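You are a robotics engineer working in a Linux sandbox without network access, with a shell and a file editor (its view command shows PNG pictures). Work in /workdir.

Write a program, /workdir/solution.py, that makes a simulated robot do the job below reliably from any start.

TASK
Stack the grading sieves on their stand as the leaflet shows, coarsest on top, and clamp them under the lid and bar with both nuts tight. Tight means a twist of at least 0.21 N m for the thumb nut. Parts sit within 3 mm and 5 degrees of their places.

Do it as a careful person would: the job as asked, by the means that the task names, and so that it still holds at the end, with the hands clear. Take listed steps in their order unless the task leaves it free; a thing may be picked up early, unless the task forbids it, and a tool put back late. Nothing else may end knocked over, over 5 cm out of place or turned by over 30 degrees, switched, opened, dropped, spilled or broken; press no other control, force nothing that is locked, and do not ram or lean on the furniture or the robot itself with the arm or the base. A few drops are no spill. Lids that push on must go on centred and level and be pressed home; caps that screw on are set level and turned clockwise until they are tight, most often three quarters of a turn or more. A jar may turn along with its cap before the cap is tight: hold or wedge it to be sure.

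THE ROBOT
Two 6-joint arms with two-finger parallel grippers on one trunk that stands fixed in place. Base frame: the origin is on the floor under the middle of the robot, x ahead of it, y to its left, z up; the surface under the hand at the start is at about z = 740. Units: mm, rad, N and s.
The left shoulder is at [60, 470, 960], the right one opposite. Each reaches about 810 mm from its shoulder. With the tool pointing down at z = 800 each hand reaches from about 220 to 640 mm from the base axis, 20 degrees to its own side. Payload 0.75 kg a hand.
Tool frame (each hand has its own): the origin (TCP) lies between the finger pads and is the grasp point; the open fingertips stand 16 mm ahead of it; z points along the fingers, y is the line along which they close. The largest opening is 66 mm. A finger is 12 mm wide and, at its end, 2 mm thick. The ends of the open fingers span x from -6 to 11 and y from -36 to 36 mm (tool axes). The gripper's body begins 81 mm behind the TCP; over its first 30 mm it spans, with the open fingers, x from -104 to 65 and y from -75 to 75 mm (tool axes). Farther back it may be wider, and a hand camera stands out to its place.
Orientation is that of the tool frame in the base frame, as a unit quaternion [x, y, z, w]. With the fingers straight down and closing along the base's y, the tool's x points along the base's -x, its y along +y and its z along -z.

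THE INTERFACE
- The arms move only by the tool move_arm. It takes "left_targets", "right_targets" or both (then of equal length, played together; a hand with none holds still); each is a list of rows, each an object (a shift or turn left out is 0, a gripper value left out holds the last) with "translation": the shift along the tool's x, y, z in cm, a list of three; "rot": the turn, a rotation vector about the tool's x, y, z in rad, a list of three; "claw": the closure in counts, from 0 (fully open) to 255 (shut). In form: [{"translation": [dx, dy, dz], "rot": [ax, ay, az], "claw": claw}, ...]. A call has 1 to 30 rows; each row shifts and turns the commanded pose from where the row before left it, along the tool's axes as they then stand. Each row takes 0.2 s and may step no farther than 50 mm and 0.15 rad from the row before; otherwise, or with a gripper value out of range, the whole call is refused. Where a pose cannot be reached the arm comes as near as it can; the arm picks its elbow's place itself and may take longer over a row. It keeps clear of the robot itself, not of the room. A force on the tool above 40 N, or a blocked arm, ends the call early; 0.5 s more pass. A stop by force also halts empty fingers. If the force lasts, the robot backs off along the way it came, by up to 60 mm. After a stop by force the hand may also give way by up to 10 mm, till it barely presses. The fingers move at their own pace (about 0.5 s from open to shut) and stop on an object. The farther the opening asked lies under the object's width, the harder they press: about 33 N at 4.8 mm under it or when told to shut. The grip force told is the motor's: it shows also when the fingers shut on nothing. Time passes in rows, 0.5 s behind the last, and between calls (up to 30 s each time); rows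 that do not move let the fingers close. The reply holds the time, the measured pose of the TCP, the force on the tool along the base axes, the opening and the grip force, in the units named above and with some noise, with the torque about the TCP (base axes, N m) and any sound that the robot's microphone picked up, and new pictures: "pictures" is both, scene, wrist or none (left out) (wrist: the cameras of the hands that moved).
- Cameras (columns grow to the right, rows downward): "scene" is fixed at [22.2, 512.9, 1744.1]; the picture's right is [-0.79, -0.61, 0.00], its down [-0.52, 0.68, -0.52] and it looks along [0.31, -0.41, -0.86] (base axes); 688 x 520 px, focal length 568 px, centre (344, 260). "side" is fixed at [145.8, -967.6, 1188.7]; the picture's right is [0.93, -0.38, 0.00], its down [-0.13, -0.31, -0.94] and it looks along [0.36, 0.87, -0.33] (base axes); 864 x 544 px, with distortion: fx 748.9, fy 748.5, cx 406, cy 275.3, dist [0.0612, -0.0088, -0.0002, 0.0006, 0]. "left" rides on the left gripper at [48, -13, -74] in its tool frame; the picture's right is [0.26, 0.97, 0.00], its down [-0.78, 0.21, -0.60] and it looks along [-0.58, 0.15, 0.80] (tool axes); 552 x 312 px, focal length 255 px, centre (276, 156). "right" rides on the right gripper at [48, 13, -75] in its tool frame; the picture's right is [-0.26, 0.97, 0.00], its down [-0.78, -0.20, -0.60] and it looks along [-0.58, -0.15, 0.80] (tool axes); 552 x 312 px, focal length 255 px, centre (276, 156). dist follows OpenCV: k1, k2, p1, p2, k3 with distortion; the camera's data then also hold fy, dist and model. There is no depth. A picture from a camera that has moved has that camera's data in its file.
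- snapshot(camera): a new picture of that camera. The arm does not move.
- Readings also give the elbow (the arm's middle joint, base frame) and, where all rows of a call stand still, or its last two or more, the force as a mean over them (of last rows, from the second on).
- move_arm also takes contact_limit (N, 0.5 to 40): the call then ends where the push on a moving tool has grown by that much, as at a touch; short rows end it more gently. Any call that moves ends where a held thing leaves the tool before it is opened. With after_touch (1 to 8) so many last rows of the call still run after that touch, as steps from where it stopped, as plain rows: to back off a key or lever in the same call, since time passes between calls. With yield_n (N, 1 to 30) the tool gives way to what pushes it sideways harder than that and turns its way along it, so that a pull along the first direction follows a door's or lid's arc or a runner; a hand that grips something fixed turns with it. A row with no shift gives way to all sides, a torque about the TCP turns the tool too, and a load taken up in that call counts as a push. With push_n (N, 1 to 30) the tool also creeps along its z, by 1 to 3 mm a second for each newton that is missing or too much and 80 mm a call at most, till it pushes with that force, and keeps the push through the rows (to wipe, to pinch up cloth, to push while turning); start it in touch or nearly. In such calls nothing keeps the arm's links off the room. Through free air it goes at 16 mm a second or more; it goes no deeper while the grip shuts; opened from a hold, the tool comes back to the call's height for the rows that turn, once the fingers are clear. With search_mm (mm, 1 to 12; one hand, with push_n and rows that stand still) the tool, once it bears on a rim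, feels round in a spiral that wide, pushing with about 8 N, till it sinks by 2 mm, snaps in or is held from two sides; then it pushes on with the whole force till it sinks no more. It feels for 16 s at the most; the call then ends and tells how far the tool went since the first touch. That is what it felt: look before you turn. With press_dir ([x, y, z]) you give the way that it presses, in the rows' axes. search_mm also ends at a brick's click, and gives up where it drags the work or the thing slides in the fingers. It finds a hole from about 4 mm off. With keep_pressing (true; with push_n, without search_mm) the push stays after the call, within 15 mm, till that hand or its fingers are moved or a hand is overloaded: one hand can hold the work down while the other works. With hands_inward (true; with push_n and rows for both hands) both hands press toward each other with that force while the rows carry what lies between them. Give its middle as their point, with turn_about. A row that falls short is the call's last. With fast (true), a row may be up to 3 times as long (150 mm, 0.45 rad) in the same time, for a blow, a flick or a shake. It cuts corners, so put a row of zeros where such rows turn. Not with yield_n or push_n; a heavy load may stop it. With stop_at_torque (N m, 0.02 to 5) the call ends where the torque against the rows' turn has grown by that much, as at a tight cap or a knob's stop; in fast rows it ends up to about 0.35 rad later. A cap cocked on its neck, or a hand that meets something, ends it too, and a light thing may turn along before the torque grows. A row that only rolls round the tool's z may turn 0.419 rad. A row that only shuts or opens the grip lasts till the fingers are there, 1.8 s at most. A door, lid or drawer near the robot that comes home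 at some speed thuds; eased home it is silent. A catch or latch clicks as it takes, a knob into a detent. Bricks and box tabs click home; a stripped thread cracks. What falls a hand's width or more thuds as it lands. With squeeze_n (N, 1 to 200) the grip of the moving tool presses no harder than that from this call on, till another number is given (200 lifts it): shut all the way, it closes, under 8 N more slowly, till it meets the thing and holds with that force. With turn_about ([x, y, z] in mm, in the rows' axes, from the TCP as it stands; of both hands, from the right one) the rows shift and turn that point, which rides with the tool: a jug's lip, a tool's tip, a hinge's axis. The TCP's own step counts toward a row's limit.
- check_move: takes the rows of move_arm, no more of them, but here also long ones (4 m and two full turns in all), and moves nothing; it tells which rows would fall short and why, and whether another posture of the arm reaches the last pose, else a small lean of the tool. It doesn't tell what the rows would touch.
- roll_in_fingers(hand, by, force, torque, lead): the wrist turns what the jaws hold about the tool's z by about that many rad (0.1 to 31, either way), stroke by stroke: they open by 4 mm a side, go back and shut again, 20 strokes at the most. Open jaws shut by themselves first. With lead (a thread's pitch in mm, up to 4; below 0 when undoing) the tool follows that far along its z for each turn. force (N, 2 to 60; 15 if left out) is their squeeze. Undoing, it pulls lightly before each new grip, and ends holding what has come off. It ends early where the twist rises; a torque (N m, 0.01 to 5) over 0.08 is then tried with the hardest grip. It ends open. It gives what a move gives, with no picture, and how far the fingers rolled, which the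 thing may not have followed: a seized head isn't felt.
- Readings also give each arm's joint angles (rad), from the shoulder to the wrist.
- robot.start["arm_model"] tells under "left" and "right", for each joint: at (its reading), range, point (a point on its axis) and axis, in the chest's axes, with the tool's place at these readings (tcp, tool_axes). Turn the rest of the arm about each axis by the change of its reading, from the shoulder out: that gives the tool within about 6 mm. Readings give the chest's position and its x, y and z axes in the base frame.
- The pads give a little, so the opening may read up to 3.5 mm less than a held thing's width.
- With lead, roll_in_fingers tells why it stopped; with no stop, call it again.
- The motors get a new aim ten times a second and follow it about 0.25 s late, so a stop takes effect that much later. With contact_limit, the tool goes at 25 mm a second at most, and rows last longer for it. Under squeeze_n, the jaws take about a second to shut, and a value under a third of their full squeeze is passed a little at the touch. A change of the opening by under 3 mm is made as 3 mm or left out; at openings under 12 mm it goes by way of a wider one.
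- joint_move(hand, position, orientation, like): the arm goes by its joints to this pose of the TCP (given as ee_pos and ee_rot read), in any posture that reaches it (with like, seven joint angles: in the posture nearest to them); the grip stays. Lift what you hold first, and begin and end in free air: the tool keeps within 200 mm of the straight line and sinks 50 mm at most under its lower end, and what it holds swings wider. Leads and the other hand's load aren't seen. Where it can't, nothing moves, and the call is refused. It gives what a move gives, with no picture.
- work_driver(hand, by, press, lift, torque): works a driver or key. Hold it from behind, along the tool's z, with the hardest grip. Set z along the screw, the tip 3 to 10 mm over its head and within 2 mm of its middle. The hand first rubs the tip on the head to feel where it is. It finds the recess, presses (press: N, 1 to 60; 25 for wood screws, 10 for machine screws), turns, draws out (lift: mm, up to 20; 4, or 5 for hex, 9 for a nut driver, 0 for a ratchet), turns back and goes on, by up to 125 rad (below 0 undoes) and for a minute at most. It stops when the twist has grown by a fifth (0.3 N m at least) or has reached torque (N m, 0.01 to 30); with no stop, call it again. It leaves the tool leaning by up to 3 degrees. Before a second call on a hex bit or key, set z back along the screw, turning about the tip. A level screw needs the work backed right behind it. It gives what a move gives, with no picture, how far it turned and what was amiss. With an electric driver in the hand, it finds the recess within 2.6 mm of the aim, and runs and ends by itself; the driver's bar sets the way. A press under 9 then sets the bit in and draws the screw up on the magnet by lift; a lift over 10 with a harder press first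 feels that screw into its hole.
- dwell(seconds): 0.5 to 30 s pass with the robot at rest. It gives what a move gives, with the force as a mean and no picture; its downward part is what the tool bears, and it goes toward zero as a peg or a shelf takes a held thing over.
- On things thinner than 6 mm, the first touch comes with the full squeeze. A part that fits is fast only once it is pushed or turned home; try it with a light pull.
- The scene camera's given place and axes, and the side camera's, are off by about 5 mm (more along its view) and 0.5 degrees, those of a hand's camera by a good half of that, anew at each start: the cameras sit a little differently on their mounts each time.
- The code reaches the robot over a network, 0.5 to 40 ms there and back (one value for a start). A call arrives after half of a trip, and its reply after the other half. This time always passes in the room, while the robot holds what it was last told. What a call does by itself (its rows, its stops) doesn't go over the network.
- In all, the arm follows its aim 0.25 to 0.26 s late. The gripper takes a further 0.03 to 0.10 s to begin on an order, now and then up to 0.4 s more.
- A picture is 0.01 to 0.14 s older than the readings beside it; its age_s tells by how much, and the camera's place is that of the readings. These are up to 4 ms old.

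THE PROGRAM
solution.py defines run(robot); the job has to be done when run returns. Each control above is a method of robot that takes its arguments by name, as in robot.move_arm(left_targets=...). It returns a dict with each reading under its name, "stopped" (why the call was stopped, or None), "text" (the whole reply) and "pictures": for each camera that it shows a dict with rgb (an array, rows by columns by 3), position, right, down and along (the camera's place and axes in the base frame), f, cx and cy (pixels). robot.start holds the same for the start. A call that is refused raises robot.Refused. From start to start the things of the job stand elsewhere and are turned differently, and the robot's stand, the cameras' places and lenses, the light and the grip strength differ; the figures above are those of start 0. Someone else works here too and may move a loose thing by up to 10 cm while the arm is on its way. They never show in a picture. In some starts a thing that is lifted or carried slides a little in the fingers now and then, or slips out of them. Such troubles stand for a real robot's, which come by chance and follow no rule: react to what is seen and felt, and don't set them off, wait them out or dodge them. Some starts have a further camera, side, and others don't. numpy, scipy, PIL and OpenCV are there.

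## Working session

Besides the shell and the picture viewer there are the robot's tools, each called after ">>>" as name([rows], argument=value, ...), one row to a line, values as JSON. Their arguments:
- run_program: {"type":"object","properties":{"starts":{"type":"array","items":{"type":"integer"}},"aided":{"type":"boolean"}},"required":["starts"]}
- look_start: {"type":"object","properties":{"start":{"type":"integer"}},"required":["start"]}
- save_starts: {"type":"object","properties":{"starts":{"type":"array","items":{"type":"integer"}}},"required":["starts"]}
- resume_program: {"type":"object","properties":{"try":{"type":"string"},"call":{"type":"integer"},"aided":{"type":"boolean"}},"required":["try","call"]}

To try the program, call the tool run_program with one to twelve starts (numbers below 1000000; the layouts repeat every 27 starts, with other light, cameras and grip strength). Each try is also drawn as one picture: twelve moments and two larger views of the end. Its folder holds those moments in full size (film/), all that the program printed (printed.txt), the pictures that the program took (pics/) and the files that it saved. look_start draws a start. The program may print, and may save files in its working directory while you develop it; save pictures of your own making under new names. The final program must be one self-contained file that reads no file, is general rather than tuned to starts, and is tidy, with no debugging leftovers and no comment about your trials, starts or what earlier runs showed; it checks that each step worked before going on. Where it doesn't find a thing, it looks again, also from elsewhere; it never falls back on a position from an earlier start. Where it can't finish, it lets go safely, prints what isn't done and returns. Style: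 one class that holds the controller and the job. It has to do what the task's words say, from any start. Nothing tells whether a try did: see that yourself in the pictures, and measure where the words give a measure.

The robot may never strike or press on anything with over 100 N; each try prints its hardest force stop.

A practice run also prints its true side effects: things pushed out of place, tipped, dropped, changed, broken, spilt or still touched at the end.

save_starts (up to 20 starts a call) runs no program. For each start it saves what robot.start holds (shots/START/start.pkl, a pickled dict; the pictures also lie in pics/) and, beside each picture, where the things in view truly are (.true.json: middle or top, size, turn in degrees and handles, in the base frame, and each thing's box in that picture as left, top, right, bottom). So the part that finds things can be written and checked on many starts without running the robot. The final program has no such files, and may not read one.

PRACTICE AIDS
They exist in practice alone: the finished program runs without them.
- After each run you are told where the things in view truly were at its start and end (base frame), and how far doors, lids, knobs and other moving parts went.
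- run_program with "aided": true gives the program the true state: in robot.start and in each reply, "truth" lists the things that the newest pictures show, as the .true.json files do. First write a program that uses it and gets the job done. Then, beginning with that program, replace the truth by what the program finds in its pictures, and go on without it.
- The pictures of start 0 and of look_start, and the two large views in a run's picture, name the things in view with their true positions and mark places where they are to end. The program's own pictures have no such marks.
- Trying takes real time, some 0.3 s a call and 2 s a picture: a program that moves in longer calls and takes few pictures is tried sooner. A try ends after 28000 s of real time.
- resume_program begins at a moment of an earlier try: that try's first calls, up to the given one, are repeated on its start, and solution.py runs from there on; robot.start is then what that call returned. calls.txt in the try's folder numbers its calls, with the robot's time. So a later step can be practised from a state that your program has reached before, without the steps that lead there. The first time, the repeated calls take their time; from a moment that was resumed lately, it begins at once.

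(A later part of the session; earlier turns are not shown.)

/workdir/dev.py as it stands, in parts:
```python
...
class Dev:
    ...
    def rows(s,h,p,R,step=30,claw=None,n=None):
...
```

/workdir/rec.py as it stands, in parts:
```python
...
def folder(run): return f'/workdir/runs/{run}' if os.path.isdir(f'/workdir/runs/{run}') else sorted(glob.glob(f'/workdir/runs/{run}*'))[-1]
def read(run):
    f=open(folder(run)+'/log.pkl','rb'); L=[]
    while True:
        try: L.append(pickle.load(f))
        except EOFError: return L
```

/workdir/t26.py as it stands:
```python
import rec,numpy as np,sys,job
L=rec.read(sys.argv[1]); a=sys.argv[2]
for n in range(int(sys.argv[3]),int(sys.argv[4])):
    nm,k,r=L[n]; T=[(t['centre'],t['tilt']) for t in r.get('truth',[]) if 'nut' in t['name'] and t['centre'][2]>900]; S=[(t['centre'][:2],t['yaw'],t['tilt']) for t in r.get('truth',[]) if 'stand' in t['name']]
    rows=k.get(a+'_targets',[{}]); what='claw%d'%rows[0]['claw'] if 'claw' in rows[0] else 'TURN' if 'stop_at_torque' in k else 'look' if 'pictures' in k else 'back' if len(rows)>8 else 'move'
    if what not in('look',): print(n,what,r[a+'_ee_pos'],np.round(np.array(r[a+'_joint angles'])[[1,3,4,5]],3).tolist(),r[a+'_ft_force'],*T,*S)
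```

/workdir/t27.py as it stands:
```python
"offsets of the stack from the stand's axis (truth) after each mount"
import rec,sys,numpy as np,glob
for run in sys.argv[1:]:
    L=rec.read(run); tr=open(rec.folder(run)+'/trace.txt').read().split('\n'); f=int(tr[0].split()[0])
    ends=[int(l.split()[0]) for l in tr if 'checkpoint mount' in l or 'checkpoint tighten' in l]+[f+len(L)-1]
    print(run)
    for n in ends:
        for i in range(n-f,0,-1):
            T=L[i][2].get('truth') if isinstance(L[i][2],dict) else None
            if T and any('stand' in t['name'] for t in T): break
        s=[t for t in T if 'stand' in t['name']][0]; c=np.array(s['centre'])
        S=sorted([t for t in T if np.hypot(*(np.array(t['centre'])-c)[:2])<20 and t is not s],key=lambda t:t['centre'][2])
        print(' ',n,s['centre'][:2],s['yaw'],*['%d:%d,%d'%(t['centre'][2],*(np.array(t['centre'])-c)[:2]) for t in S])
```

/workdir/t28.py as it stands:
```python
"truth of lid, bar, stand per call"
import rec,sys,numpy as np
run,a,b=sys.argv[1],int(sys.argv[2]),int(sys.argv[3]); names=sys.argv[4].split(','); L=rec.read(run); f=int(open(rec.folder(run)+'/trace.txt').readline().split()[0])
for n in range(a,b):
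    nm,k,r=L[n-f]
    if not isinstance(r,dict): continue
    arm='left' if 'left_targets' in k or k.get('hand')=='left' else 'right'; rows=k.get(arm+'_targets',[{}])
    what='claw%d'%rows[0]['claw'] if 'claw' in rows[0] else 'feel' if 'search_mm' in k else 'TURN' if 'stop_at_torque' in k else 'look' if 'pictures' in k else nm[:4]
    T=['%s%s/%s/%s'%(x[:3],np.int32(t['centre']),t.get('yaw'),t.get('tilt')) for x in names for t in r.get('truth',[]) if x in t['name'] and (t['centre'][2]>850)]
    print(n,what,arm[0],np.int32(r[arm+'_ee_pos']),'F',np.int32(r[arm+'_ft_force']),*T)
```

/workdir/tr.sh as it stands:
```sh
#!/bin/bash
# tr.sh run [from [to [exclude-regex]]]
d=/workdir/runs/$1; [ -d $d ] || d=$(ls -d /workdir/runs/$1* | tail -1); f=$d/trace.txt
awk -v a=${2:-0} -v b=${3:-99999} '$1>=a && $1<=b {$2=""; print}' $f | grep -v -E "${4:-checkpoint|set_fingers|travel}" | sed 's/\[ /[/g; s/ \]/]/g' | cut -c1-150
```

View /workdir/v/b.png

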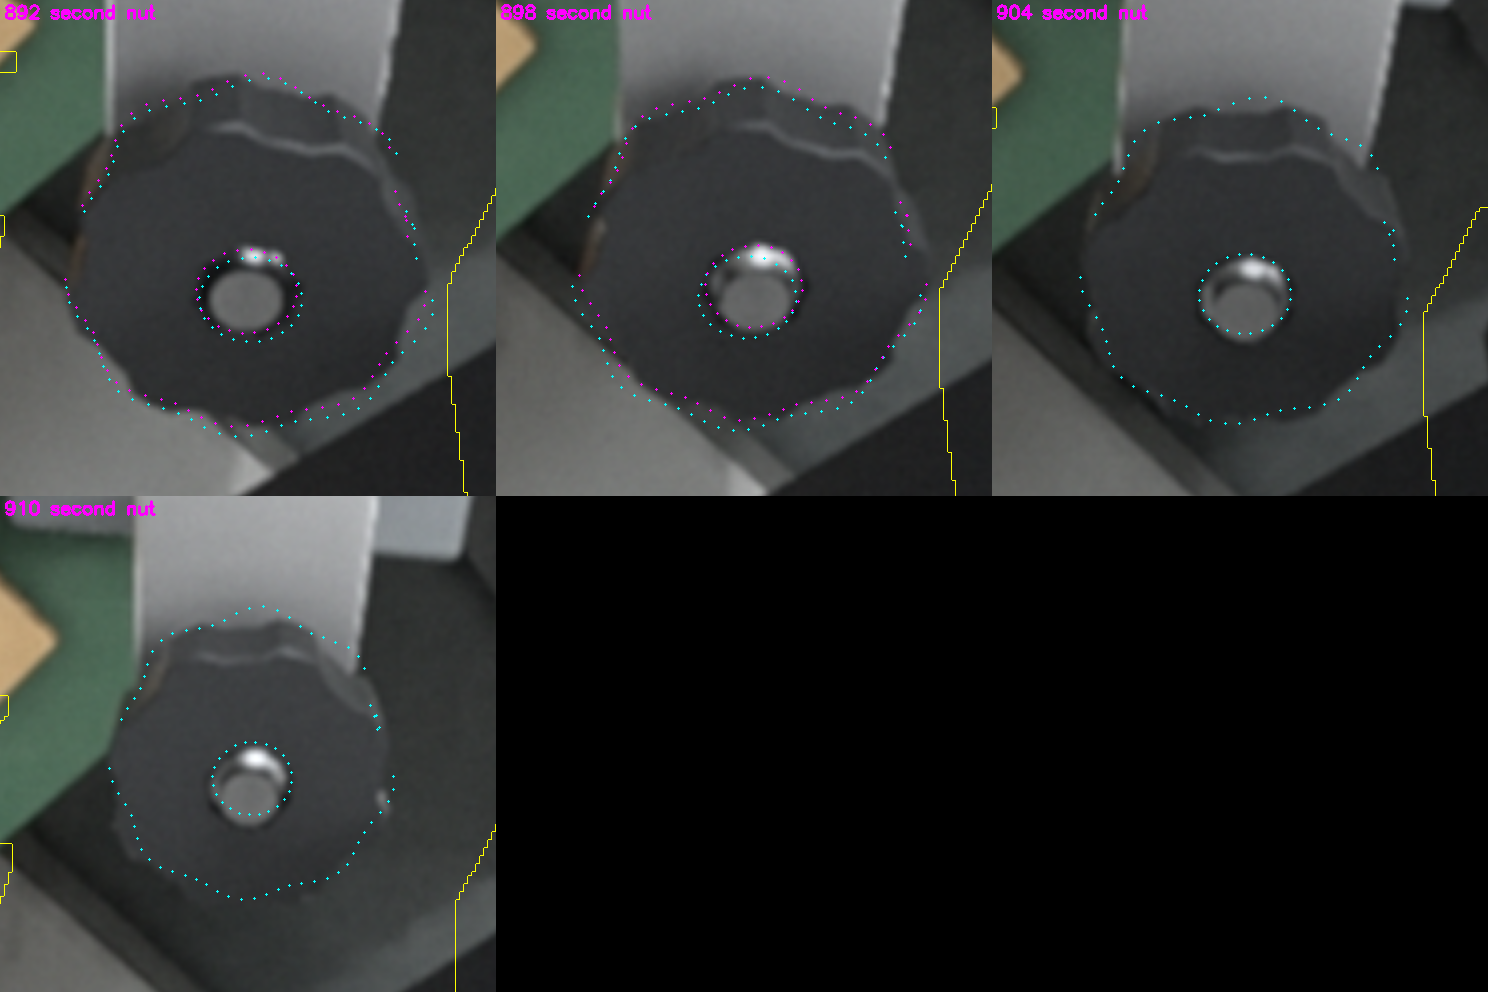

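```bash
cd /workdir && grep -h 'sight studs' runs/02[12]*/trace.txt | cut -c14-150; grep 'stand' runs/022_start16/trace.txt | grep 'sight\|hunt' | cut -c1-150; grep 'studs' runs/022_start16/trace.txt; python sv.py 022_start16 2 0 477:studs 502:bar 506:bar 508
```

```text
  sight studs [406.   27.3 738.9] d[-2.3  1.1 -1.1] t0.1 y62.2 m0.81 s0.81 err[ 5.1  0.4 -0.6] T0/-118.0
  sight studs [406.6  27.4 738.4] d[ 0.4  0.4 -1.3] t0.1 y62.0 m0.84 s0.84 err[ 5.6  0.6 -1.1] T0/-118.0
  sight studs [405.8  28.  739.1] d[-0.4 -0.7 -0.8] t0.1 y62.0 m0.82 s0.82 err[ 4.8  1.1 -0.4] T0/-118.0
  sight studs [400.   21.  739.8] d[-2.6  2.8 -0.8] t0.0 y80.5 m0.77 s0.77 err[3.  3.1 0.3] T0/80.0
  sight studs [400.3  20.5 740.5] d[ 0.1 -1.3 -0.7] t0.1 y80.3 m0.74 s0.74 err[3.3 2.6 1. ] T0/80.0
  sight studs [409.1 -10.6 738.5] d[-1.3 -1.  -0.8] t0.0 y103.7 m0.64 s0.64 err[ 8.1 -6.5 -1. ] T0/-75.0
  sight studs [408.8 -10.3 738.9] d[ 0.3 -0.2 -0. ] t0.0 y104.0 m0.58 s0.58 err[ 7.8 -6.3 -0.6] T0/-75.0
  sight studs [403.5  29.1 738.4] d[-0.9 -0.5 -1.2] t0.1 y70.4 m0.78 s0.78 err[ 5.6 -1.7 -1.1] T0/-110.0
  sight studs [403.9  29.4 738.8] d[-0.3 -0.6 -1. ] t0.0 y70.5 m0.58 s0.58 err[ 5.9 -1.5 -0.7] T0/-110.0
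  sight studs [435.3 199.7 740.9] d[2.3 1.7 0.4] t0.0 y12.4 m0.48 s0.48 err[3.3 2.7 1.4] T0/-168.0
  sight studs [435.3 199.4 739.2] d[-0.3 -0.8  0.2] t0.0 y11.9 m0.44 s0.44 err[ 3.3  2.4 -0.3] T0/-168.0
  sight studs NONE
  sight studs NONE
  sight studs [478.5 208.6 739.9] d[-2.4  3.2  0.7] t0.0 y43.9 m0.43 s0.43 err[-4.6  5.6  0.4] T0/-140.0
  sight studs NONE
  sight studs [355.2  35.3 738.4] d[ 0.5 -0.7 -1.1] t0.1 y-91.6 m0.69 s0.69 err[-10.9   1.4  -1.1] T0/88.0
  sight studs [355.4  34.8 739.2] d[-0.  -0.9 -0.8] t0.1 y-91.1 m0.81 s0.81 err[-10.6   0.9  -0.3] T0/88.0
  sight studs [405.4 210.9 741.3] d[ 0.7 -0.8 -1. ] t0.0 y135.2 m0.56 s0.56 err[6.5 0.9 1.8] T0/-45.0
  sight studs [404.3 211.3 739.8] d[-2.1  1.2  0.1] t0.0 y135.4 m0.66 s0.66 err[5.3 1.3 0.3] T0/-45.0
  sight studs [405.2 210.8 739.5] d[ 1.1 -0.3 -0.6] t0.0 y135.3 m0.60 s0.60 err[6.2 0.8 0. ] T0/-45.0
  sight studs [411.8  -7.7 740.5] d[ 0.1 -0.6 -1.2] t0.0 y97.3 m0.70 s0.70 err[ 2.8 -1.6  1. ] T0/-83.0
  sight studs [411.7  -7.8 739.1] d[ 0.  -0.8 -1. ] t0.1 y97.4 m0.66 s0.66 err[ 2.7 -1.7 -0.4] T0/-83.0
  sight studs [409.   -8.3 738.5] d[ 0.   0.1 -1.3] t0.1 y93.2 m0.69 s0.69 err[-1.  -0.2 -1. ] T0/-87.0
  sight studs [408.5  -7.6 738.4] d[ 0.7 -0.6 -0.8] t0.1 y93.6 m0.65 s0.65 err[-1.5  0.5 -1.1] T0/-87.0
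  sight studs [397.7   2.1 735.6] d[ 0.1  1.5 -1.5] t0.1 y86.3 m0.70 s0.70 err[-1.3  0.3 -3.9] T0/-93.0
  sight studs [397.8   2.4 735.2] d[ 0.4 -1.5 -1.2] t0.1 y86.4 m0.68 s0.68 err[-1.2  0.6 -4.3] T0/-93.0
  sight studs [404.4  27.8 735.7] d[-0.4  1.1 -1.8] t0.1 y74.5 m0.76 s0.76 err[ 2.4  5.  -3.8] T0/-106.0
  sight studs [404.1  28.3 733.5] d[-0.2  0.5 -1.9] t0.1 y74.8 m0.84 s0.84 err[ 2.2  5.4 -6. ] T0/-106.0
 125  229.4    sight stand [525.9 207.4 738.4] d[ 1.  -0.2 -1.2] t0.6 y65.9 m0.93 s0.81 err[-0.   3.7 -1.1] T0/-115.0
 137  251.8    sight stand [482.4 206.3 738.6] d[-3.6  5.8 -1.4] t0.3 y40.9 m0.90 s0.77 err[-0.2  2.9 -0.9] T0/-140.0
 142  262.8    sight stand [483.6 207.7 738.9] d[1.1 1.4 0.3] t0.4 y40.8 m0.55 s0.37 err[ 1.3  4.6 -0.6] T0/-140.0
 157  290.8    sight stand [483.1 207.4 738.5] d[-0.5 -0.2 -0.4] t0.2 y40.9 m0.56 s0.37 err[ 0.5  4.5 -1. ] T0/-140.0
 436  717.7    sight studs [478.5 208.6 739.9] d[-2.4  3.2  0.7] t0.0 y43.9 m0.43 s0.43 err[-4.6  5.6  0.4] T0/-140.0
 477  774.7    sight studs NONE
```

View /workdir/v/a.png

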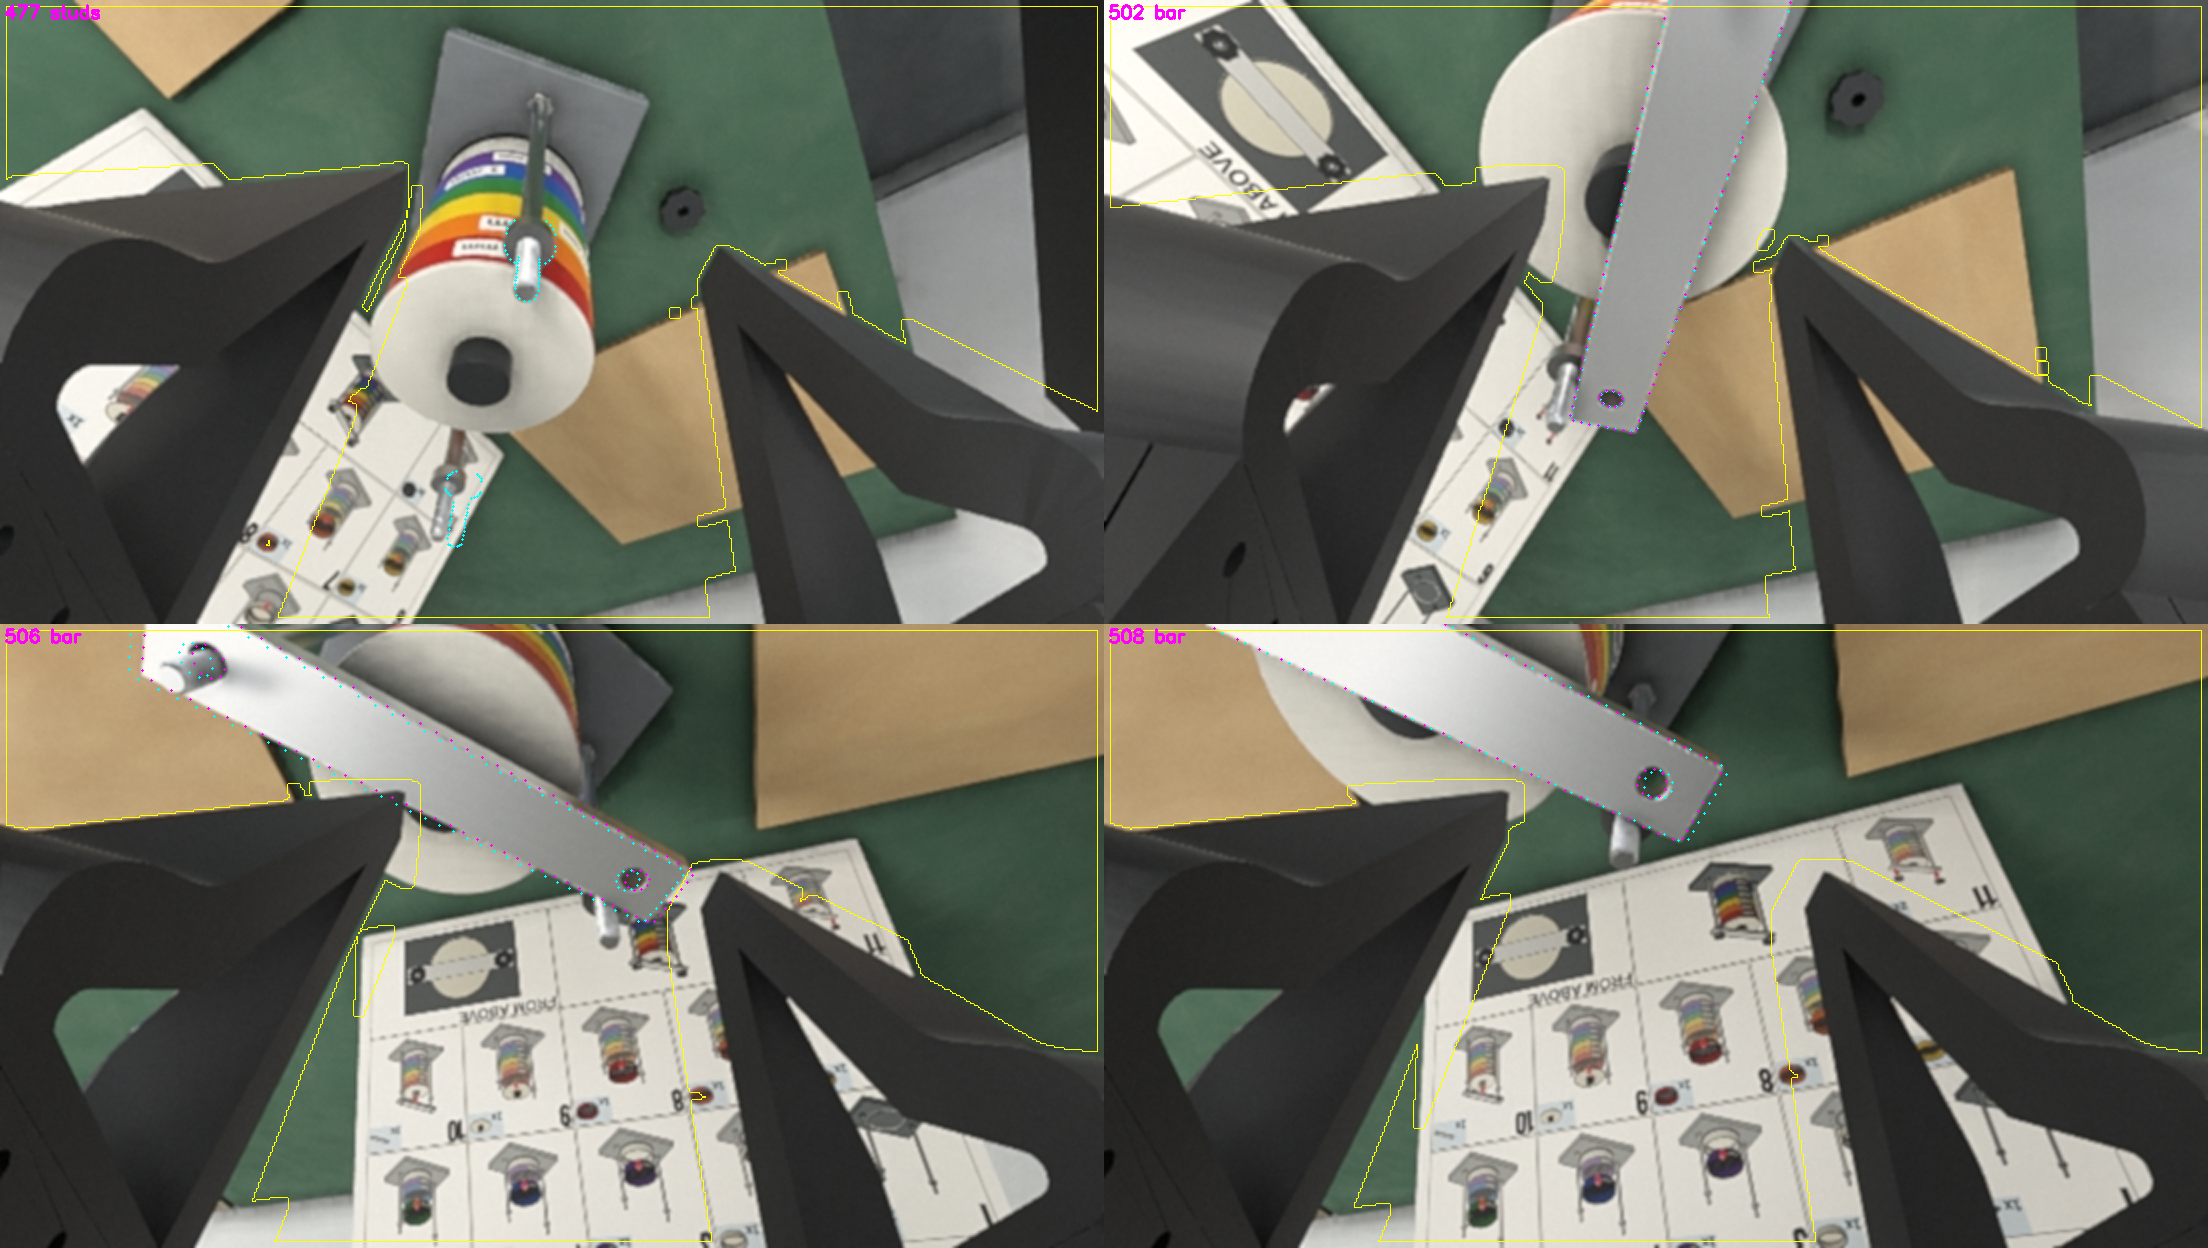

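```bash
cd /workdir && python t27.py 022_start17 022_start22 022_start16 022_start21 022_start14 | cut -c1-150
```

```text
022_start17
  158 [366.0, 34.0] 88.0 774:0,0
  188 [366.0, 34.0] 88.0 774:0,-1 796:1,-1
  223 [366.0, 34.0] 88.0 774:0,0 796:1,-1 818:1,0
  256 [366.0, 34.0] 88.0 774:0,0 796:1,-1 818:1,-1 840:0,-1
  291 [366.0, 34.0] 88.0 774:0,0 796:1,0 818:1,0 840:0,0 862:0,0
  320 [366.0, 34.0] 88.0 774:0,0 796:1,0 818:1,-1 840:0,-1 862:0,0 884:0,0
  350 [366.0, 34.0] 88.0 774:0,0 796:1,0 818:1,-1 840:0,-1 862:0,0 884:0,0 906:0,0
  384 [366.0, 34.0] 88.0 774:0,0 796:1,0 818:0,-1 840:0,-1 862:-1,-1 884:-1,-1 906:-2,-1 927:-2,-1
  415 [366.0, 34.0] 88.0 774:0,0 796:1,0 818:0,0 840:0,-1 862:-1,-1 884:-1,-1 906:-2,-1 927:-2,-1 946:1,1
  444 [370.0, 37.0] 91.0 774:0,0 796:1,0 818:0,0 840:0,0 862:-1,-1 884:-1,-1 906:-2,-1 927:-2,-1 946:1,1
  526 [386.0, 53.0] 103.0 774:0,0 796:1,1 818:1,1 840:2,1 862:2,1 884:3,1 906:3,1 927:4,1 946:1,1
  533 [386.0, 53.0] 103.0 774:0,0 796:1,1 818:1,1 840:2,1 862:2,1 884:3,1 906:3,1 927:4,1 946:1,1
022_start22
  170 [402.0, 23.0] -106.0 774:0,1
  198 [402.0, 23.0] -106.0 774:0,0 796:0,0
  227 [402.0, 23.0] -106.0 774:0,0 796:0,1 818:-1,1
  264 [402.0, 23.0] -106.0 774:0,1 796:0,1 818:0,2 840:0,2
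  299 [402.0, 23.0] -106.0 774:0,1 796:0,1 818:0,2 840:0,1 862:-1,1
  334 [402.0, 23.0] -106.0 774:0,0 796:0,1 818:0,1 840:0,1 862:0,1 884:0,2
  368 [402.0, 23.0] -106.0 774:0,0 796:0,1 818:0,1 840:0,2 862:0,2 884:1,2 906:1,2
  404 [402.0, 23.0] -106.0 774:0,0 796:0,1 818:0,1 840:0,1 862:1,2 884:1,1 906:2,1 927:2,1
  432 [393.0, 26.0] -106.0 779:6,-2 800:4,-1 822:3,0 844:2,1 866:1,1 888:-1,2 910:-2,2 931:-3,2 949:-8,1
  460 [403.0, 22.0] -107.0 774:-1,0 796:0,0 818:0,0 840:1,0 862:1,-1 884:2,-1 906:2,-1 927:3,-1 946:-2,-1
  545 [406.0, 18.0] -107.0 774:0,1 796:0,0 818:0,0 840:1,0 862:1,0 884:2,0 906:3,0 927:3,0 946:-1,-1
  576 [406.0, 18.0] -107.0 774:0,1 796:0,0 818:0,0 840:1,0 862:1,0 884:2,0 906:3,0 927:3,0 946:-1,-1
  657 [406.0, 18.0] -107.0 774:0,1 796:0,1 818:1,0 840:1,0 862:2,0 884:2,0 906:3,0 927:3,0 946:-1,-1
  659 [406.0, 18.0] -107.0 774:0,1 796:0,1 818:1,0 840:1,0 862:2,0 884:2,0 906:3,0 927:3,0 946:-1,-1
022_start16
  187 [483.0, 203.0] -140.0 774:-1,0
  216 [483.0, 203.0] -140.0 774:0,0 796:0,0
  269 [483.0, 203.0] -140.0 774:0,0 796:0,0 818:0,0
  297 [483.0, 203.0] -140.0 774:0,0 796:0,0 818:0,0 840:0,-1
  351 [483.0, 203.0] -140.0 774:0,0 796:0,0 818:0,-1 840:0,-1 862:-1,-2
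  380 [483.0, 203.0] -140.0 774:0,0 796:0,0 818:0,-1 840:0,-1 862:-1,-2 884:0,-2
  408 [483.0, 203.0] -140.0 774:0,0 796:0,0 818:0,-1 840:0,-1 862:0,-2 884:0,-2 906:0,-3
  474 [483.0, 203.0] -140.0 774:0,1 796:0,0 818:0,0 840:-1,0 862:0,0 884:0,-1 906:0,-1 927:0,-1
  502 [483.0, 203.0] -140.0 774:0,1 796:0,0 818:0,0 840:-1,0 862:0,0 884:0,-1 906:0,-1 927:0,-1 946:-7,7
  528 [483.0, 203.0] -140.0 774:0,1 796:0,0 818:0,0 840:-1,0 862:0,0 884:0,-1 906:0,-1 927:0,-1 946:-7,7
  564 [485.0, 220.0] -151.0 774:0,0 796:1,0 818:1,-1 840:1,-1 862:1,-2 884:2,-2 906:2,-3 927:2,-3
022_start21
  144 [399.0, 2.0] -93.0 774:1,0
  174 [399.0, 2.0] -93.0 774:1,0 796:1,0
  203 [399.0, 2.0] -93.0 774:1,0 796:1,0 818:1,0
  253 [399.0, 2.0] -93.0 774:0,0 796:0,0 818:0,1 840:1,1
  283 [399.0, 2.0] -93.0 774:0,0 796:0,1 818:1,1 840:1,2 862:1,2
  319 [399.0, 2.0] -93.0 774:1,0 796:1,0 818:1,1 840:1,1 862:2,1 884:2,1
  350 [399.0, 2.0] -93.0 774:1,-1 796:1,0 818:1,1 840:1,1 862:2,1 884:2,2 906:2,2
  389 [399.0, 2.0] -93.0 774:1,-1 796:1,0 818:1,0 840:2,1 862:2,1 884:3,1 906:3,1 927:4,1
  421 [399.0, 2.0] -93.0 774:1,-1 796:1,0 818:1,0 840:2,1 862:2,1 884:2,1 906:3,1 927:3,1 946:-1,-1
  449 [404.0, -1.0] -94.0 774:0,-1 796:0,0 818:1,0 840:1,1 862:2,1 884:2,1 906:3,1 927:2,1 946:-1,-1
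  527 [404.0, -1.0] -94.0 774:0,-1 796:0,0 818:1,0 840:1,0 862:2,1 884:2,1 906:3,0 927:2,1 946:-1,-1
  558 [408.0, 2.0] -91.0 774:1,-1 796:1,0 818:1,0 840:1,1 862:2,1 884:2,1 906:3,1 927:3,1 946:0,-1
  625 [410.0, 3.0] -90.0 774:0,0 796:0,0 818:0,0 840:1,1 862:1,1 884:2,1 906:2,1 927:2,1 946:-1,-1
  627 [410.0, 3.0] -90.0 774:0,0 796:0,0 818:0,0 840:1,1 862:1,1 884:2,1 906:2,1 927:2,1 946:-1,-1
022_start14
  223 [432.0, 197.0] -168.0 774:1,-1
  252 [432.0, 197.0] -168.0 774:0,-1 796:0,-1
  306 [432.0, 197.0] -168.0 774:0,-1 796:0,-1 818:-1,-1
  340 [432.0, 197.0] -168.0 774:0,-1 796:0,-1 818:-1,-1 840:-1,-1
  393 [432.0, 197.0] -168.0 774:0,-1 796:0,-1 818:-1,-1 840:-1,-1 862:-2,-1
  424 [432.0, 197.0] -168.0 774:0,-1 796:0,-1 818:-1,-1 840:-1,-1 862:-2,-1 884:-2,-2
  455 [432.0, 197.0] -168.0 774:0,-1 796:-1,-1 818:-1,-1 840:-2,-1 862:-2,-1 884:-3,-1 906:-3,-1
  495 [432.0, 197.0] -168.0 774:0,0 796:0,-1 818:-1,-1 840:-1,-1 862:-2,-1 884:-1,0 906:-1,0 927:0,0
  525 [432.0, 197.0] -168.0 774:0,0 796:0,-1 818:-1,-1 840:-1,-1 862:-2,-1 884:-1,0 906:-1,0 927:0,0 946:-1,0
  551 [435.0, 204.0] -170.0 774:0,0 796:0,0 818:-1,0 840:-1,0 862:-2,0 884:-1,0 906:-1,0 927:0,0 946:0,1
  606 [449.0, 229.0] 174.0 774:0,0 796:0,0 818:-1,0 840:-1,1 862:-2,1 884:-1,1 906:-1,1 927:0,2 946:0,1
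```

```bash
cd /workdir && cat > t33.py <<'E'
"calls in which the stand moved after the pan was set"
import rec,sys,numpy as np,glob
for run in sys.argv[1:]:
    L=rec.read(run); tr=open(rec.folder(run)+'/trace.txt').read().split('\n'); f=int(tr[0].split()[0])
    n0=([int(l.split()[0]) for l in tr if 'mount pan' in l]+[f])[0]; last=None; out=[]; lastlid=None
    ctx={}
    for l in tr:
        w=l.split()
        if len(w)>3 and w[2] in('mount','tighten'): ctx[int(w[0])]=w[2][0]+':'+w[3]
    for n in range(n0,f+len(L)):
        nm,k,r=L[n-f]
        if not isinstance(r,dict): continue
        S=[t for t in r.get('truth',[]) if 'stand' in t['name']]
        if not S: continue
        s=S[0]; c=np.array(s['centre'])
        arm='left' if 'left_targets' in k or k.get('hand')=='left' else 'right'; rows=k.get(arm+'_targets',[{}])
        what='claw%d/%s'%(rows[0]['claw'],k.get('squeeze_n')) if 'claw' in rows[0] else 'feel' if 'search_mm' in k else 'TURN' if 'stop_at_torque' in k else 'look' if 'pictures' in k else nm[:4]
        if last is not None and (np.linalg.norm(c-last[0])>=2 or abs(s['yaw']-last[1])>=2 or s['tilt']>=1):
            out.append('%d %s %s d%d,%d y%d t%d'%(n,ctx[max(x for x in ctx if x<n)] if any(x<n for x in ctx) else '',what,*(c-last[0])[:2],s['yaw']-last[1],s['tilt']))
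        last=c,s['yaw']
    print(run[4:],' | '.join(out))
E
python t33.py $(ls runs | grep '^022')
```

```text
start13 507 t:first TURN d5,-8 y-6 t0
start14 547 m:first feel d3,7 y-2 t0 | 572 t:first TURN d1,2 y0 t0 | 578 t:first TURN d13,23 y344 t0
start15 557 m:first feel d3,5 y2 t0 | 617 t:first TURN d2,4 y3 t0
start16 543 t:first move d1,17 y-11 t0
start17 440 m:first feel d4,3 y3 t0 | 467 t:first TURN d2,1 y-1 t0 | 493 t:first TURN d-3,7 y8 t6 | 494 t:first move d3,4 y4 t6 | 495 t:first claw42/200 d1,0 y0 t6 | 496 t:first move d12,3 y0 t0
start18 
start19 584 t:second TURN d3,3 y3 t0 | 592 t:second TURN d1,2 y1 t0 | 604 t:second TURN d2,2 y1 t0
start20 
start21 445 m:first feel d5,-3 y-1 t0 | 554 m:second feel d4,3 y3 t0 | 606 t:second TURN d2,1 y1 t0
start22 432 m:bar move d-9,3 y0 t4 | 433 m:first claw0/200 d3,-1 y0 t3 | 434 m:first join d-3,1 y0 t4 | 435 m:first move d8,-3 y0 t0 | 456 m:first feel d2,-1 y-1 t0 | 487 t:first TURN d1,-2 y-1 t0
```

```bash
cd /workdir && ./tr.sh 022_start22 425 436 'checkpoint' | cut -c1-140; python t28.py 022_start22 424 436 bar,lid,stand; python t26.py 022_start17 left 484 498; python t26.py 022_start13 left 500 510;python t26.py 022_start13 right 500 510 | head -8
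```

```text
425  slip_on bar
426  sight bar [403.8 27.7 969.4] d[-0.1 0. -0.1] t0.7 y74.6 m0.63 s0.23 err[3.8 5.8 -6.6] T1/-106.0
426  sight bar [403.9 27.7 969.2] d[-0. -0. -0.2] t0.6 y74.7 m0.62 s0.22 err[3.9 5.7 -6.8] T1/-106.0
426  held [-12.1 -1.8 21.5] [0.2 18.8 -0.] w 25.3
426  settle True 0 miss [-0.1 0.2 -1.] [0.7 -0.1 0.1] F [10.6 14.8 2.3]
427  feel 4 [1.1 0.5 -1.4] F [3.6 5.5 14.7]
428  sight bar NONE
428  sight bar [404.5 28.3 935.7] d[-0.6 -0.5 0.7] t1.3 y74.5 m0.75 s0.28 err[3.4 6.4 -5.3] T0/-106.0
428  held [-11.8 -1.4 20.6] [0.7 22.8 0.1] w 25.3
428  misfit bar 0.9 [-0.7 0.7 0.]
428  let_go
429  set_fingers right 50.00 -> 50.20
431  sight bar [403.4 26.8 935.7] d[-1.1 -1.6 0.1] t0.0 y75.0 m0.85 s0.64 err[2.4 4.8 -5.3] T0/-106.0
431  sight bar [403.5 26.6 935.7] d[-1. -1.7 -0.] t0.4 y75.0 m0.85 s0.64 err[2.4 4.6 -5.3] T0/-106.0
431  misfit bar -0.6 [-0. -0. 0.]
432  mount first nut
432  see_support first nut plan(right lean 10 strain 0.7)
433  set_fingers right 66 -> 66.00
435  travel right [353.3 -66.1 1029.] miss [0.3 0.7 1.]
436  sight lid [406.9 25.9 910.5] d[0.5 -1.9 1.2] t0.1 y74.8 m0.53 s0.46 err[2.9 2.9 -4.] T0/153.0
436  hunt bar [401.8 25.6 937.3] d[-2.1 0.7 -0.2] t0.4 y74.8 m0.72 s0.72 err[1.8 2.6 -3.7] T0/-106.0
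424 move r [397   3 997] F [-11 -14  -5] bar[400  21 993]/-106.0/1 lid[404  24 927]/154.0/0 sta[402  23 854]/-106.0/0
425 move r [397   4 986] F [10 14  3] bar[400  22 982]/-106.0/1 lid[404  24 927]/154.0/0 sta[402  23 854]/-106.0/0
426 look r [397   4 985] F [10 14  2] bar[400  22 981]/-106.0/1 lid[404  24 927]/154.0/0 sta[402  23 854]/-106.0/0
427 feel r [398   4 948] F [ 3  5 14] bar[401  22 946]/-106.0/0 lid[404  24 927]/154.0/0 sta[402  23 854]/-106.0/0
428 look r [398   4 948] F [ 3  5 15] bar[401  22 946]/-106.0/0 lid[404  24 927]/154.0/0 sta[402  23 854]/-106.0/0
429 claw61 r [398   1 937] F [1 3 3] bar[401  22 946]/-106.0/0 lid[404  24 927]/154.0/0 sta[402  23 854]/-106.0/0
430 move r [397  -8 963] F [ 0  1 -5] bar[401  22 946]/-106.0/0 lid[404  24 927]/154.0/0 sta[402  23 854]/-106.0/0
431 look r [397  -8 964] F [ 0  1 -6] bar[401  22 946]/-106.0/0 lid[404  24 927]/154.0/0 sta[402  23 854]/-106.0/0
432 move r [363 -11 960] F [16 10  1] bar[385  27 949]/-106.0/4 lid[390  28 931]/154.0/4 sta[393  26 858]/-106.0/4
433 claw0 r [362 -11 959] F [15  9  2] bar[391  25 948]/-106.0/3 lid[393  27 929]/154.0/3 sta[396  25 857]/-106.0/3
434 join r [356  -9 964] F [ 2 -9 -6] bar[385  27 949]/-106.0/5 lid[387  29 931]/154.0/4 sta[393  26 858]/-106.0/4
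435 move r [ 354  -72 1029] F [ -9 -13  -6] bar[400  23 946]/-106.0/0 lid[404  23 927]/153.0/0 sta[401  23 854]/-106.0/0
484 claw255 [368.9, 100.6, 975.3] [0.389, 1.316, -0.024, 1.358] [-1.7, 0.9, -0.2] ([372.0, 110.0, 963.0], 0) ([372.0, 38.0], 90.0, 0)
485 TURN [368.9, 100.8, 975.2] [0.389, 1.316, -0.026, 1.36] [-2.8, 3.3, -0.3] ([372.0, 110.0, 962.0], 0) ([372.0, 38.0], 90.0, 0)
486 claw42 [369.7, 100.6, 975.2] [0.389, 1.316, -0.028, 1.358] [-5.8, 7.0, -3.5] ([372.0, 110.0, 962.0], 0) ([372.0, 38.0], 90.0, 0)
487 back [370.4, 99.2, 977.8] [0.389, 1.309, -0.026, 1.36] [-0.2, -0.8, -0.5] ([372.0, 110.0, 962.0], 0) ([372.0, 38.0], 90.0, 0)
489 move [369.1, 101.1, 977.1] [0.391, 1.309, -0.026, 1.368] [-3.4, 4.5, 0.1] ([372.0, 110.0, 962.0], 0) ([372.0, 38.0], 90.0, 0)
490 move [369.5, 100.5, 974.3] [0.396, 1.309, -0.026, 1.367] [-1.0, 0.4, 3.3] ([372.0, 110.0, 962.0], 0) ([372.0, 38.0], 90.0, 0)
491 move [368.6, 101.3, 971.4] [0.401, 1.311, -0.026, 1.37] [0.4, 0.1, 2.1] ([372.0, 110.0, 962.0], 0) ([372.0, 38.0], 90.0, 0)
492 claw255 [367.7, 104.1, 968.1] [0.401, 1.321, -0.026, 1.372] [0.5, -0.8, 3.7] ([372.0, 110.0, 962.0], 0) ([372.0, 38.0], 90.0, 0)
493 TURN [376.6, 104.0, 970.7] [0.401, 1.314, -0.035, 1.351] [0.9, 0.6, -2.4] ([349.0, 115.0, 966.0], 6) ([369.0, 45.0], 98.0, 6)
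494 move [373.0, 103.6, 971.5] [0.401, 1.309, -0.028, 1.368] [5.0, -4.7, -5.0] ([346.0, 117.0, 966.0], 6) ([372.0, 49.0], 102.0, 6)
495 claw42 [383.2, 113.8, 971.9] [0.401, 1.309, -0.042, 1.372] [5.3, 1.9, -1.7] ([347.0, 117.0, 966.0], 6) ([373.0, 49.0], 102.0, 6)
496 move [366.2, 100.6, 971.9] [0.401, 1.309, -0.024, 1.377] [3.4, -2.2, 0.2] ([370.0, 122.0, 962.0], 0) ([385.0, 52.0], 102.0, 0)
500 TURN [293.0, 410.3, 1036.4] [-0.368, 2.023, -0.002, 1.518] [-0.9, -0.3, -0.7] ([373.0, -37.0, 959.0], 0) ([398.0, 31.0], -110.0, 0)
501 move [293.0, 410.3, 1036.4] [-0.368, 2.023, -0.002, 1.518] [0.0, 0.4, -0.1] ([373.0, -37.0, 959.0], 0) ([398.0, 31.0], -110.0, 0)
502 move [293.0, 410.3, 1036.4] [-0.368, 2.023, -0.002, 1.518] [0.0, 0.6, 0.2] ([373.0, -37.0, 959.0], 0) ([398.0, 31.0], -110.0, 0)
504 move [293.0, 410.3, 1036.4] [-0.368, 2.023, -0.002, 1.518] [0.3, 0.2, 0.4] ([373.0, -37.0, 959.0], 0) ([398.0, 31.0], -110.0, 0)
505 move [293.0, 410.3, 1036.4] [-0.368, 2.023, -0.002, 1.518] [-0.6, 0.2, 0.1] ([373.0, -37.0, 959.0], 0) ([398.0, 31.0], -110.0, 0)
506 move [293.0, 410.3, 1036.4] [-0.368, 2.023, -0.002, 1.518] [-0.3, -0.4, -0.1] ([373.0, -37.0, 959.0], 0) ([398.0, 31.0], -110.0, 0)
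507 TURN [293.0, 410.3, 1036.4] [-0.368, 2.023, -0.002, 1.518] [-0.2, 0.1, 0.5] ([372.0, -42.0, 959.0], 0) ([403.0, 23.0], -116.0, 0)
508 move [293.0, 410.3, 1036.4] [-0.368, 2.023, -0.002, 1.518] [-0.1, -0.3, -1.0] ([372.0, -42.0, 959.0], 0) ([403.0, 23.0], -116.0, 0)
509 move [293.0, 410.3, 1036.4] [-0.368, 2.023, -0.002, 1.518] [0.4, -0.7, 0.2] ([372.0, -42.0, 959.0], 0) ([403.0, 23.0], -116.0, 0)
500 TURN [375.7, -44.2, 974.1] [0.689, 0.813, 0.014, 1.669] [-3.2, -2.8, 0.3] ([373.0, -37.0, 959.0], 0) ([398.0, 31.0], -110.0, 0)
501 claw42 [375.7, -44.4, 972.9] [0.688, 0.82, 0.014, 1.663] [7.3, 9.4, 2.4] ([373.0, -37.0, 959.0], 0) ([398.0, 31.0], -110.0, 0)
502 back [376.7, -44.0, 975.3] [0.688, 0.812, 0.01, 1.667] [4.7, 6.6, 2.8] ([373.0, -37.0, 959.0], 0) ([398.0, 31.0], -110.0, 0)
504 move [375.1, -45.2, 971.3] [0.688, 0.827, 0.014, 1.663] [7.2, 10.2, 3.2] ([373.0, -37.0, 959.0], 0) ([398.0, 31.0], -110.0, 0)
505 move [375.8, -44.4, 974.7] [0.689, 0.813, 0.014, 1.669] [-5.8, -7.5, -5.1] ([373.0, -37.0, 959.0], 0) ([398.0, 31.0], -110.0, 0)
506 claw255 [376.4, -44.0, 976.1] [0.688, 0.81, 0.014, 1.669] [0.7, 1.1, -0.6] ([373.0, -37.0, 959.0], 0) ([398.0, 31.0], -110.0, 0)
507 TURN [377.4, -40.4, 975.9] [0.689, 0.808, 0.016, 1.653] [5.6, 6.9, 1.5] ([372.0, -42.0, 959.0], 0) ([403.0, 23.0], -116.0, 0)
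508 claw42 [377.3, -39.8, 975.4] [0.689, 0.81, 0.014, 1.649] [0.5, 0.0, -0.9] ([372.0, -42.0, 959.0], 0) ([403.0, 23.0], -116.0, 0)
```

```bash
cd /workdir && cat > t34.py <<'E'
"feel calls"
import rec,sys,numpy as np
for run in sys.argv[1:]:
    L=rec.read(run)
    for n,(nm,k,r) in enumerate(L):
        if 'search_mm' in k:
            arm='left' if 'left_targets' in k else 'right'; p=lambda i:np.array(L[i][2][arm+'_ee_pos'])
            j=[i for i in range(n+1,n+5) if 'claw' in L[i][1].get(arm+'_targets',[{}])[0]]
            S=lambda i:np.array([t for t in L[i][2]['truth'] if 'stand' in t['name']][0]['centre'][:2])
            try: ds=S(n)-S(n-1)
            except: ds=''
            print(run[9:],n,k['search_mm'],'dt%.1f'%(r['t']-L[n-1][2]['t']),p(n)-p(n-1),'F',np.int32(r[arm+'_ft_force']),'open',p(j[0])-p(n) if j else '','stand',ds,(r['stopped'] or '')[27:40])
            if n==427: print(r['text'][:900])
E
python t34.py $(ls runs | grep '^022')
```

```text
13 397 4 dt20.6 [  1.3  -0.1 -32.8] F [ 2  5 13] open [ 5.2 -6.1 -8.4] stand [0. 0.] 
13 420 4 dt20.3 [  1.6   1.9 -32.1] F [-11 -12   1] open [ 0.  -0.2 -0.1] stand [0. 0.] 
13 450 2.5 dt18.5 [ -1.8   1.  -15.8] F [-1 -7  1] open [-10.1   5.9  -3.1] stand [0. 0.] 
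13 552 2.5 dt18.3 [ -1.3   0.7 -12.9] F [-4  3  3] open [-0.8  1.5 -5.1] stand [0. 0.] 
14 521 4 dt19.4 [  0.5   0.6 -34.2] F [1 3 6] open [ 0.1 -0.1  0. ] stand [0. 0.] 
14 547 2.5 dt19.0 [  4.5   5.4 -16. ] F [17 -8 12] open [-5.2 -1.2 -3.6] stand [3. 7.] 
15 527 4 dt8.6 [ -2.6  -0.3 -34.7] F [ 4 -6  5] open [ 0.2 -0.1 -0.6] stand [0. 0.] ): it sank an
15 557 2.5 dt11.7 [  2.9   7.6 -11.6] F [-5  3 11] open [-0.9 -0.6 -8. ] stand [3. 5.] 
15 676 2.5 dt8.4 [  1.    2.  -15.6] F [ 3 -7  7] open [ 0.4 -0.5 -0.2] stand [0. 0.] ): it sank an
16 498 4 dt14.3 [ -2.8   1.7 -34.3] F [-5  3 -3] open [ 1.2 -0.6  0. ] stand [0. 0.] ): it sank an
16 524 2.5 dt3.5 [ -2.    0.8 -16.2] F [-9  4 -3] open [ 0.9 -0.5  0.2] stand [0. 0.] ): it sank an
17 411 4 dt8.9 [  0.8   5.1 -34. ] F [5 7 6] open [-0.1  0.9  0.1] stand [0. 0.] d): it sank a
17 440 2.5 dt18.1 [ -1.5   3.3 -13. ] F [ 8 -8 12] open [-2.9  1.  -3.7] stand [4. 3.] 
18 654 4 dt6.8 [  0.9  -0.5 -34.2] F [0 0 0] open  stand [0. 0.] ): it sank an
18 695 4 dt20.5 [  2.6  -1.6 -35. ] F [-16   8  10] open [ 7.4  6.4 -5.7] stand [0. 0.] 
18 737 2.5 dt3.7 [ -0.7   1.6 -15.4] F [-4  2 -2] open [-0.4  0.2  0.4] stand [0. 0.] ): it sank an
18 841 2.5 dt3.5 [ -0.8  -0.4 -15.5] F [0 0 2] open [ 0.  -0.1  0.1] stand [0. 0.] ): it sank an
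19 409 4 dt7.2 [  0.6   2.9 -32.7] F [9 8 6] open [-0.1  0.1  0.1] stand [0. 0.] d): it sank a
19 442 2.5 dt18.5 [  2.1   0.8 -16.6] F [-10 -13   5] open [-0.6 -0.4  0.1] stand [ 1. -1.] 
19 564 2.5 dt7.6 [ -2.    0.5 -14.3] F [-4  5 -5] open [-0.3 -0.1  0. ] stand [0. 0.] ): it sank an
20 406 4 dt19.3 [ -0.2  -0.3 -34.1] F [-5  0  0] open [ 12.3 -14.1  -4.2] stand [0. 0.] 
20 433 2.5 dt5.2 [ -0.3   2.1 -13.9] F [1 1 2] open [0. 0. 0.] stand [0. 0.] d): it sank a
20 544 2.5 dt6.2 [ -0.8   0.8 -14.2] F [-4  5 -3] open [-0.7  0.6 -0.1] stand [0. 0.] ): it sank an
21 416 4 dt20.9 [ -0.2  -0.3 -32.6] F [9 6 7] open [-11.9   3.5  -3.8] stand [0. 0.] 
21 445 2.5 dt18.7 [  4.3  -2.6 -15.8] F [-3 -9 -1] open [-11.    6.6  -3.2] stand [ 5. -3.] 
21 554 2.5 dt18.1 [  2.2   4.4 -15.1] F [ 2 -1  7] open [ 0.2 -0.3 -1.3] stand [4. 3.] 
22 427 4 dt19.9 [  0.5  -0.1 -37.2] F [ 3  5 14] open [ -0.1  -3.1 -10.9] stand [0. 0.] 
t: 767.5
left_ee_pos: [299.7, 412.3, 1036.3]
left_ee_rot: [0.1, 0.995, 0.02, 0.01]
left_ft_force: [0.0, -0.2, 0.3]
left_mean force: [0.37, -0.07, -0.06]
left_moment: [0.03, 0.0, 0.0]
left_width: 30.1
left_grip_force: 0.2
left_joint angles: [0.271, -0.375, 0.0, 2.03, -0.042, 1.477, 0.073]
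left_elbow: [7.0, 485.2, 1260.8]
right_ee_pos: [398.1, 4.2, 948.6]
right_ee_rot: [-0.615, 0.768, 0.101, 0.15]
right_ft_force: [3.6, 5.5, 14.7]
right_mean force: [1.94, 1.43, 6.64]
right_moment: [-0.29, 0.19, 0.06]
right_width: 25.3
right_grip_force: 33.0
right_joint angles: [0.909, 0.599, 0.0, 1.101, 0.14, 1.105, -0.483]
right_elbow: [194.1, -298.0, 1173.9]
right joints allow a turn about the tool's z of: [3.491, -2.443]
the right tool went since the first touch: [-0.2, -1.1, -0.9]
chest position: [-0.2, -0.3, 959.8]
chest axes: [[1.0, 0.0, 0.0002], [0.0, 1.0, 0.0001], [-0.0002, -0.0001, 1.0]]
22 456 2.5 dt18.2 [  0.   -0.9 -14.7] F [-6 -6  4] open [-0.9 -1.1 -6.7] stand [ 2. -1.] 
22 572 2.5 dt6.4 [ -0.3   2.2 -14.3] F [ 7 -8  6] open [ 0.  0. -1.] stand [0. 0.] ): it sank an
```

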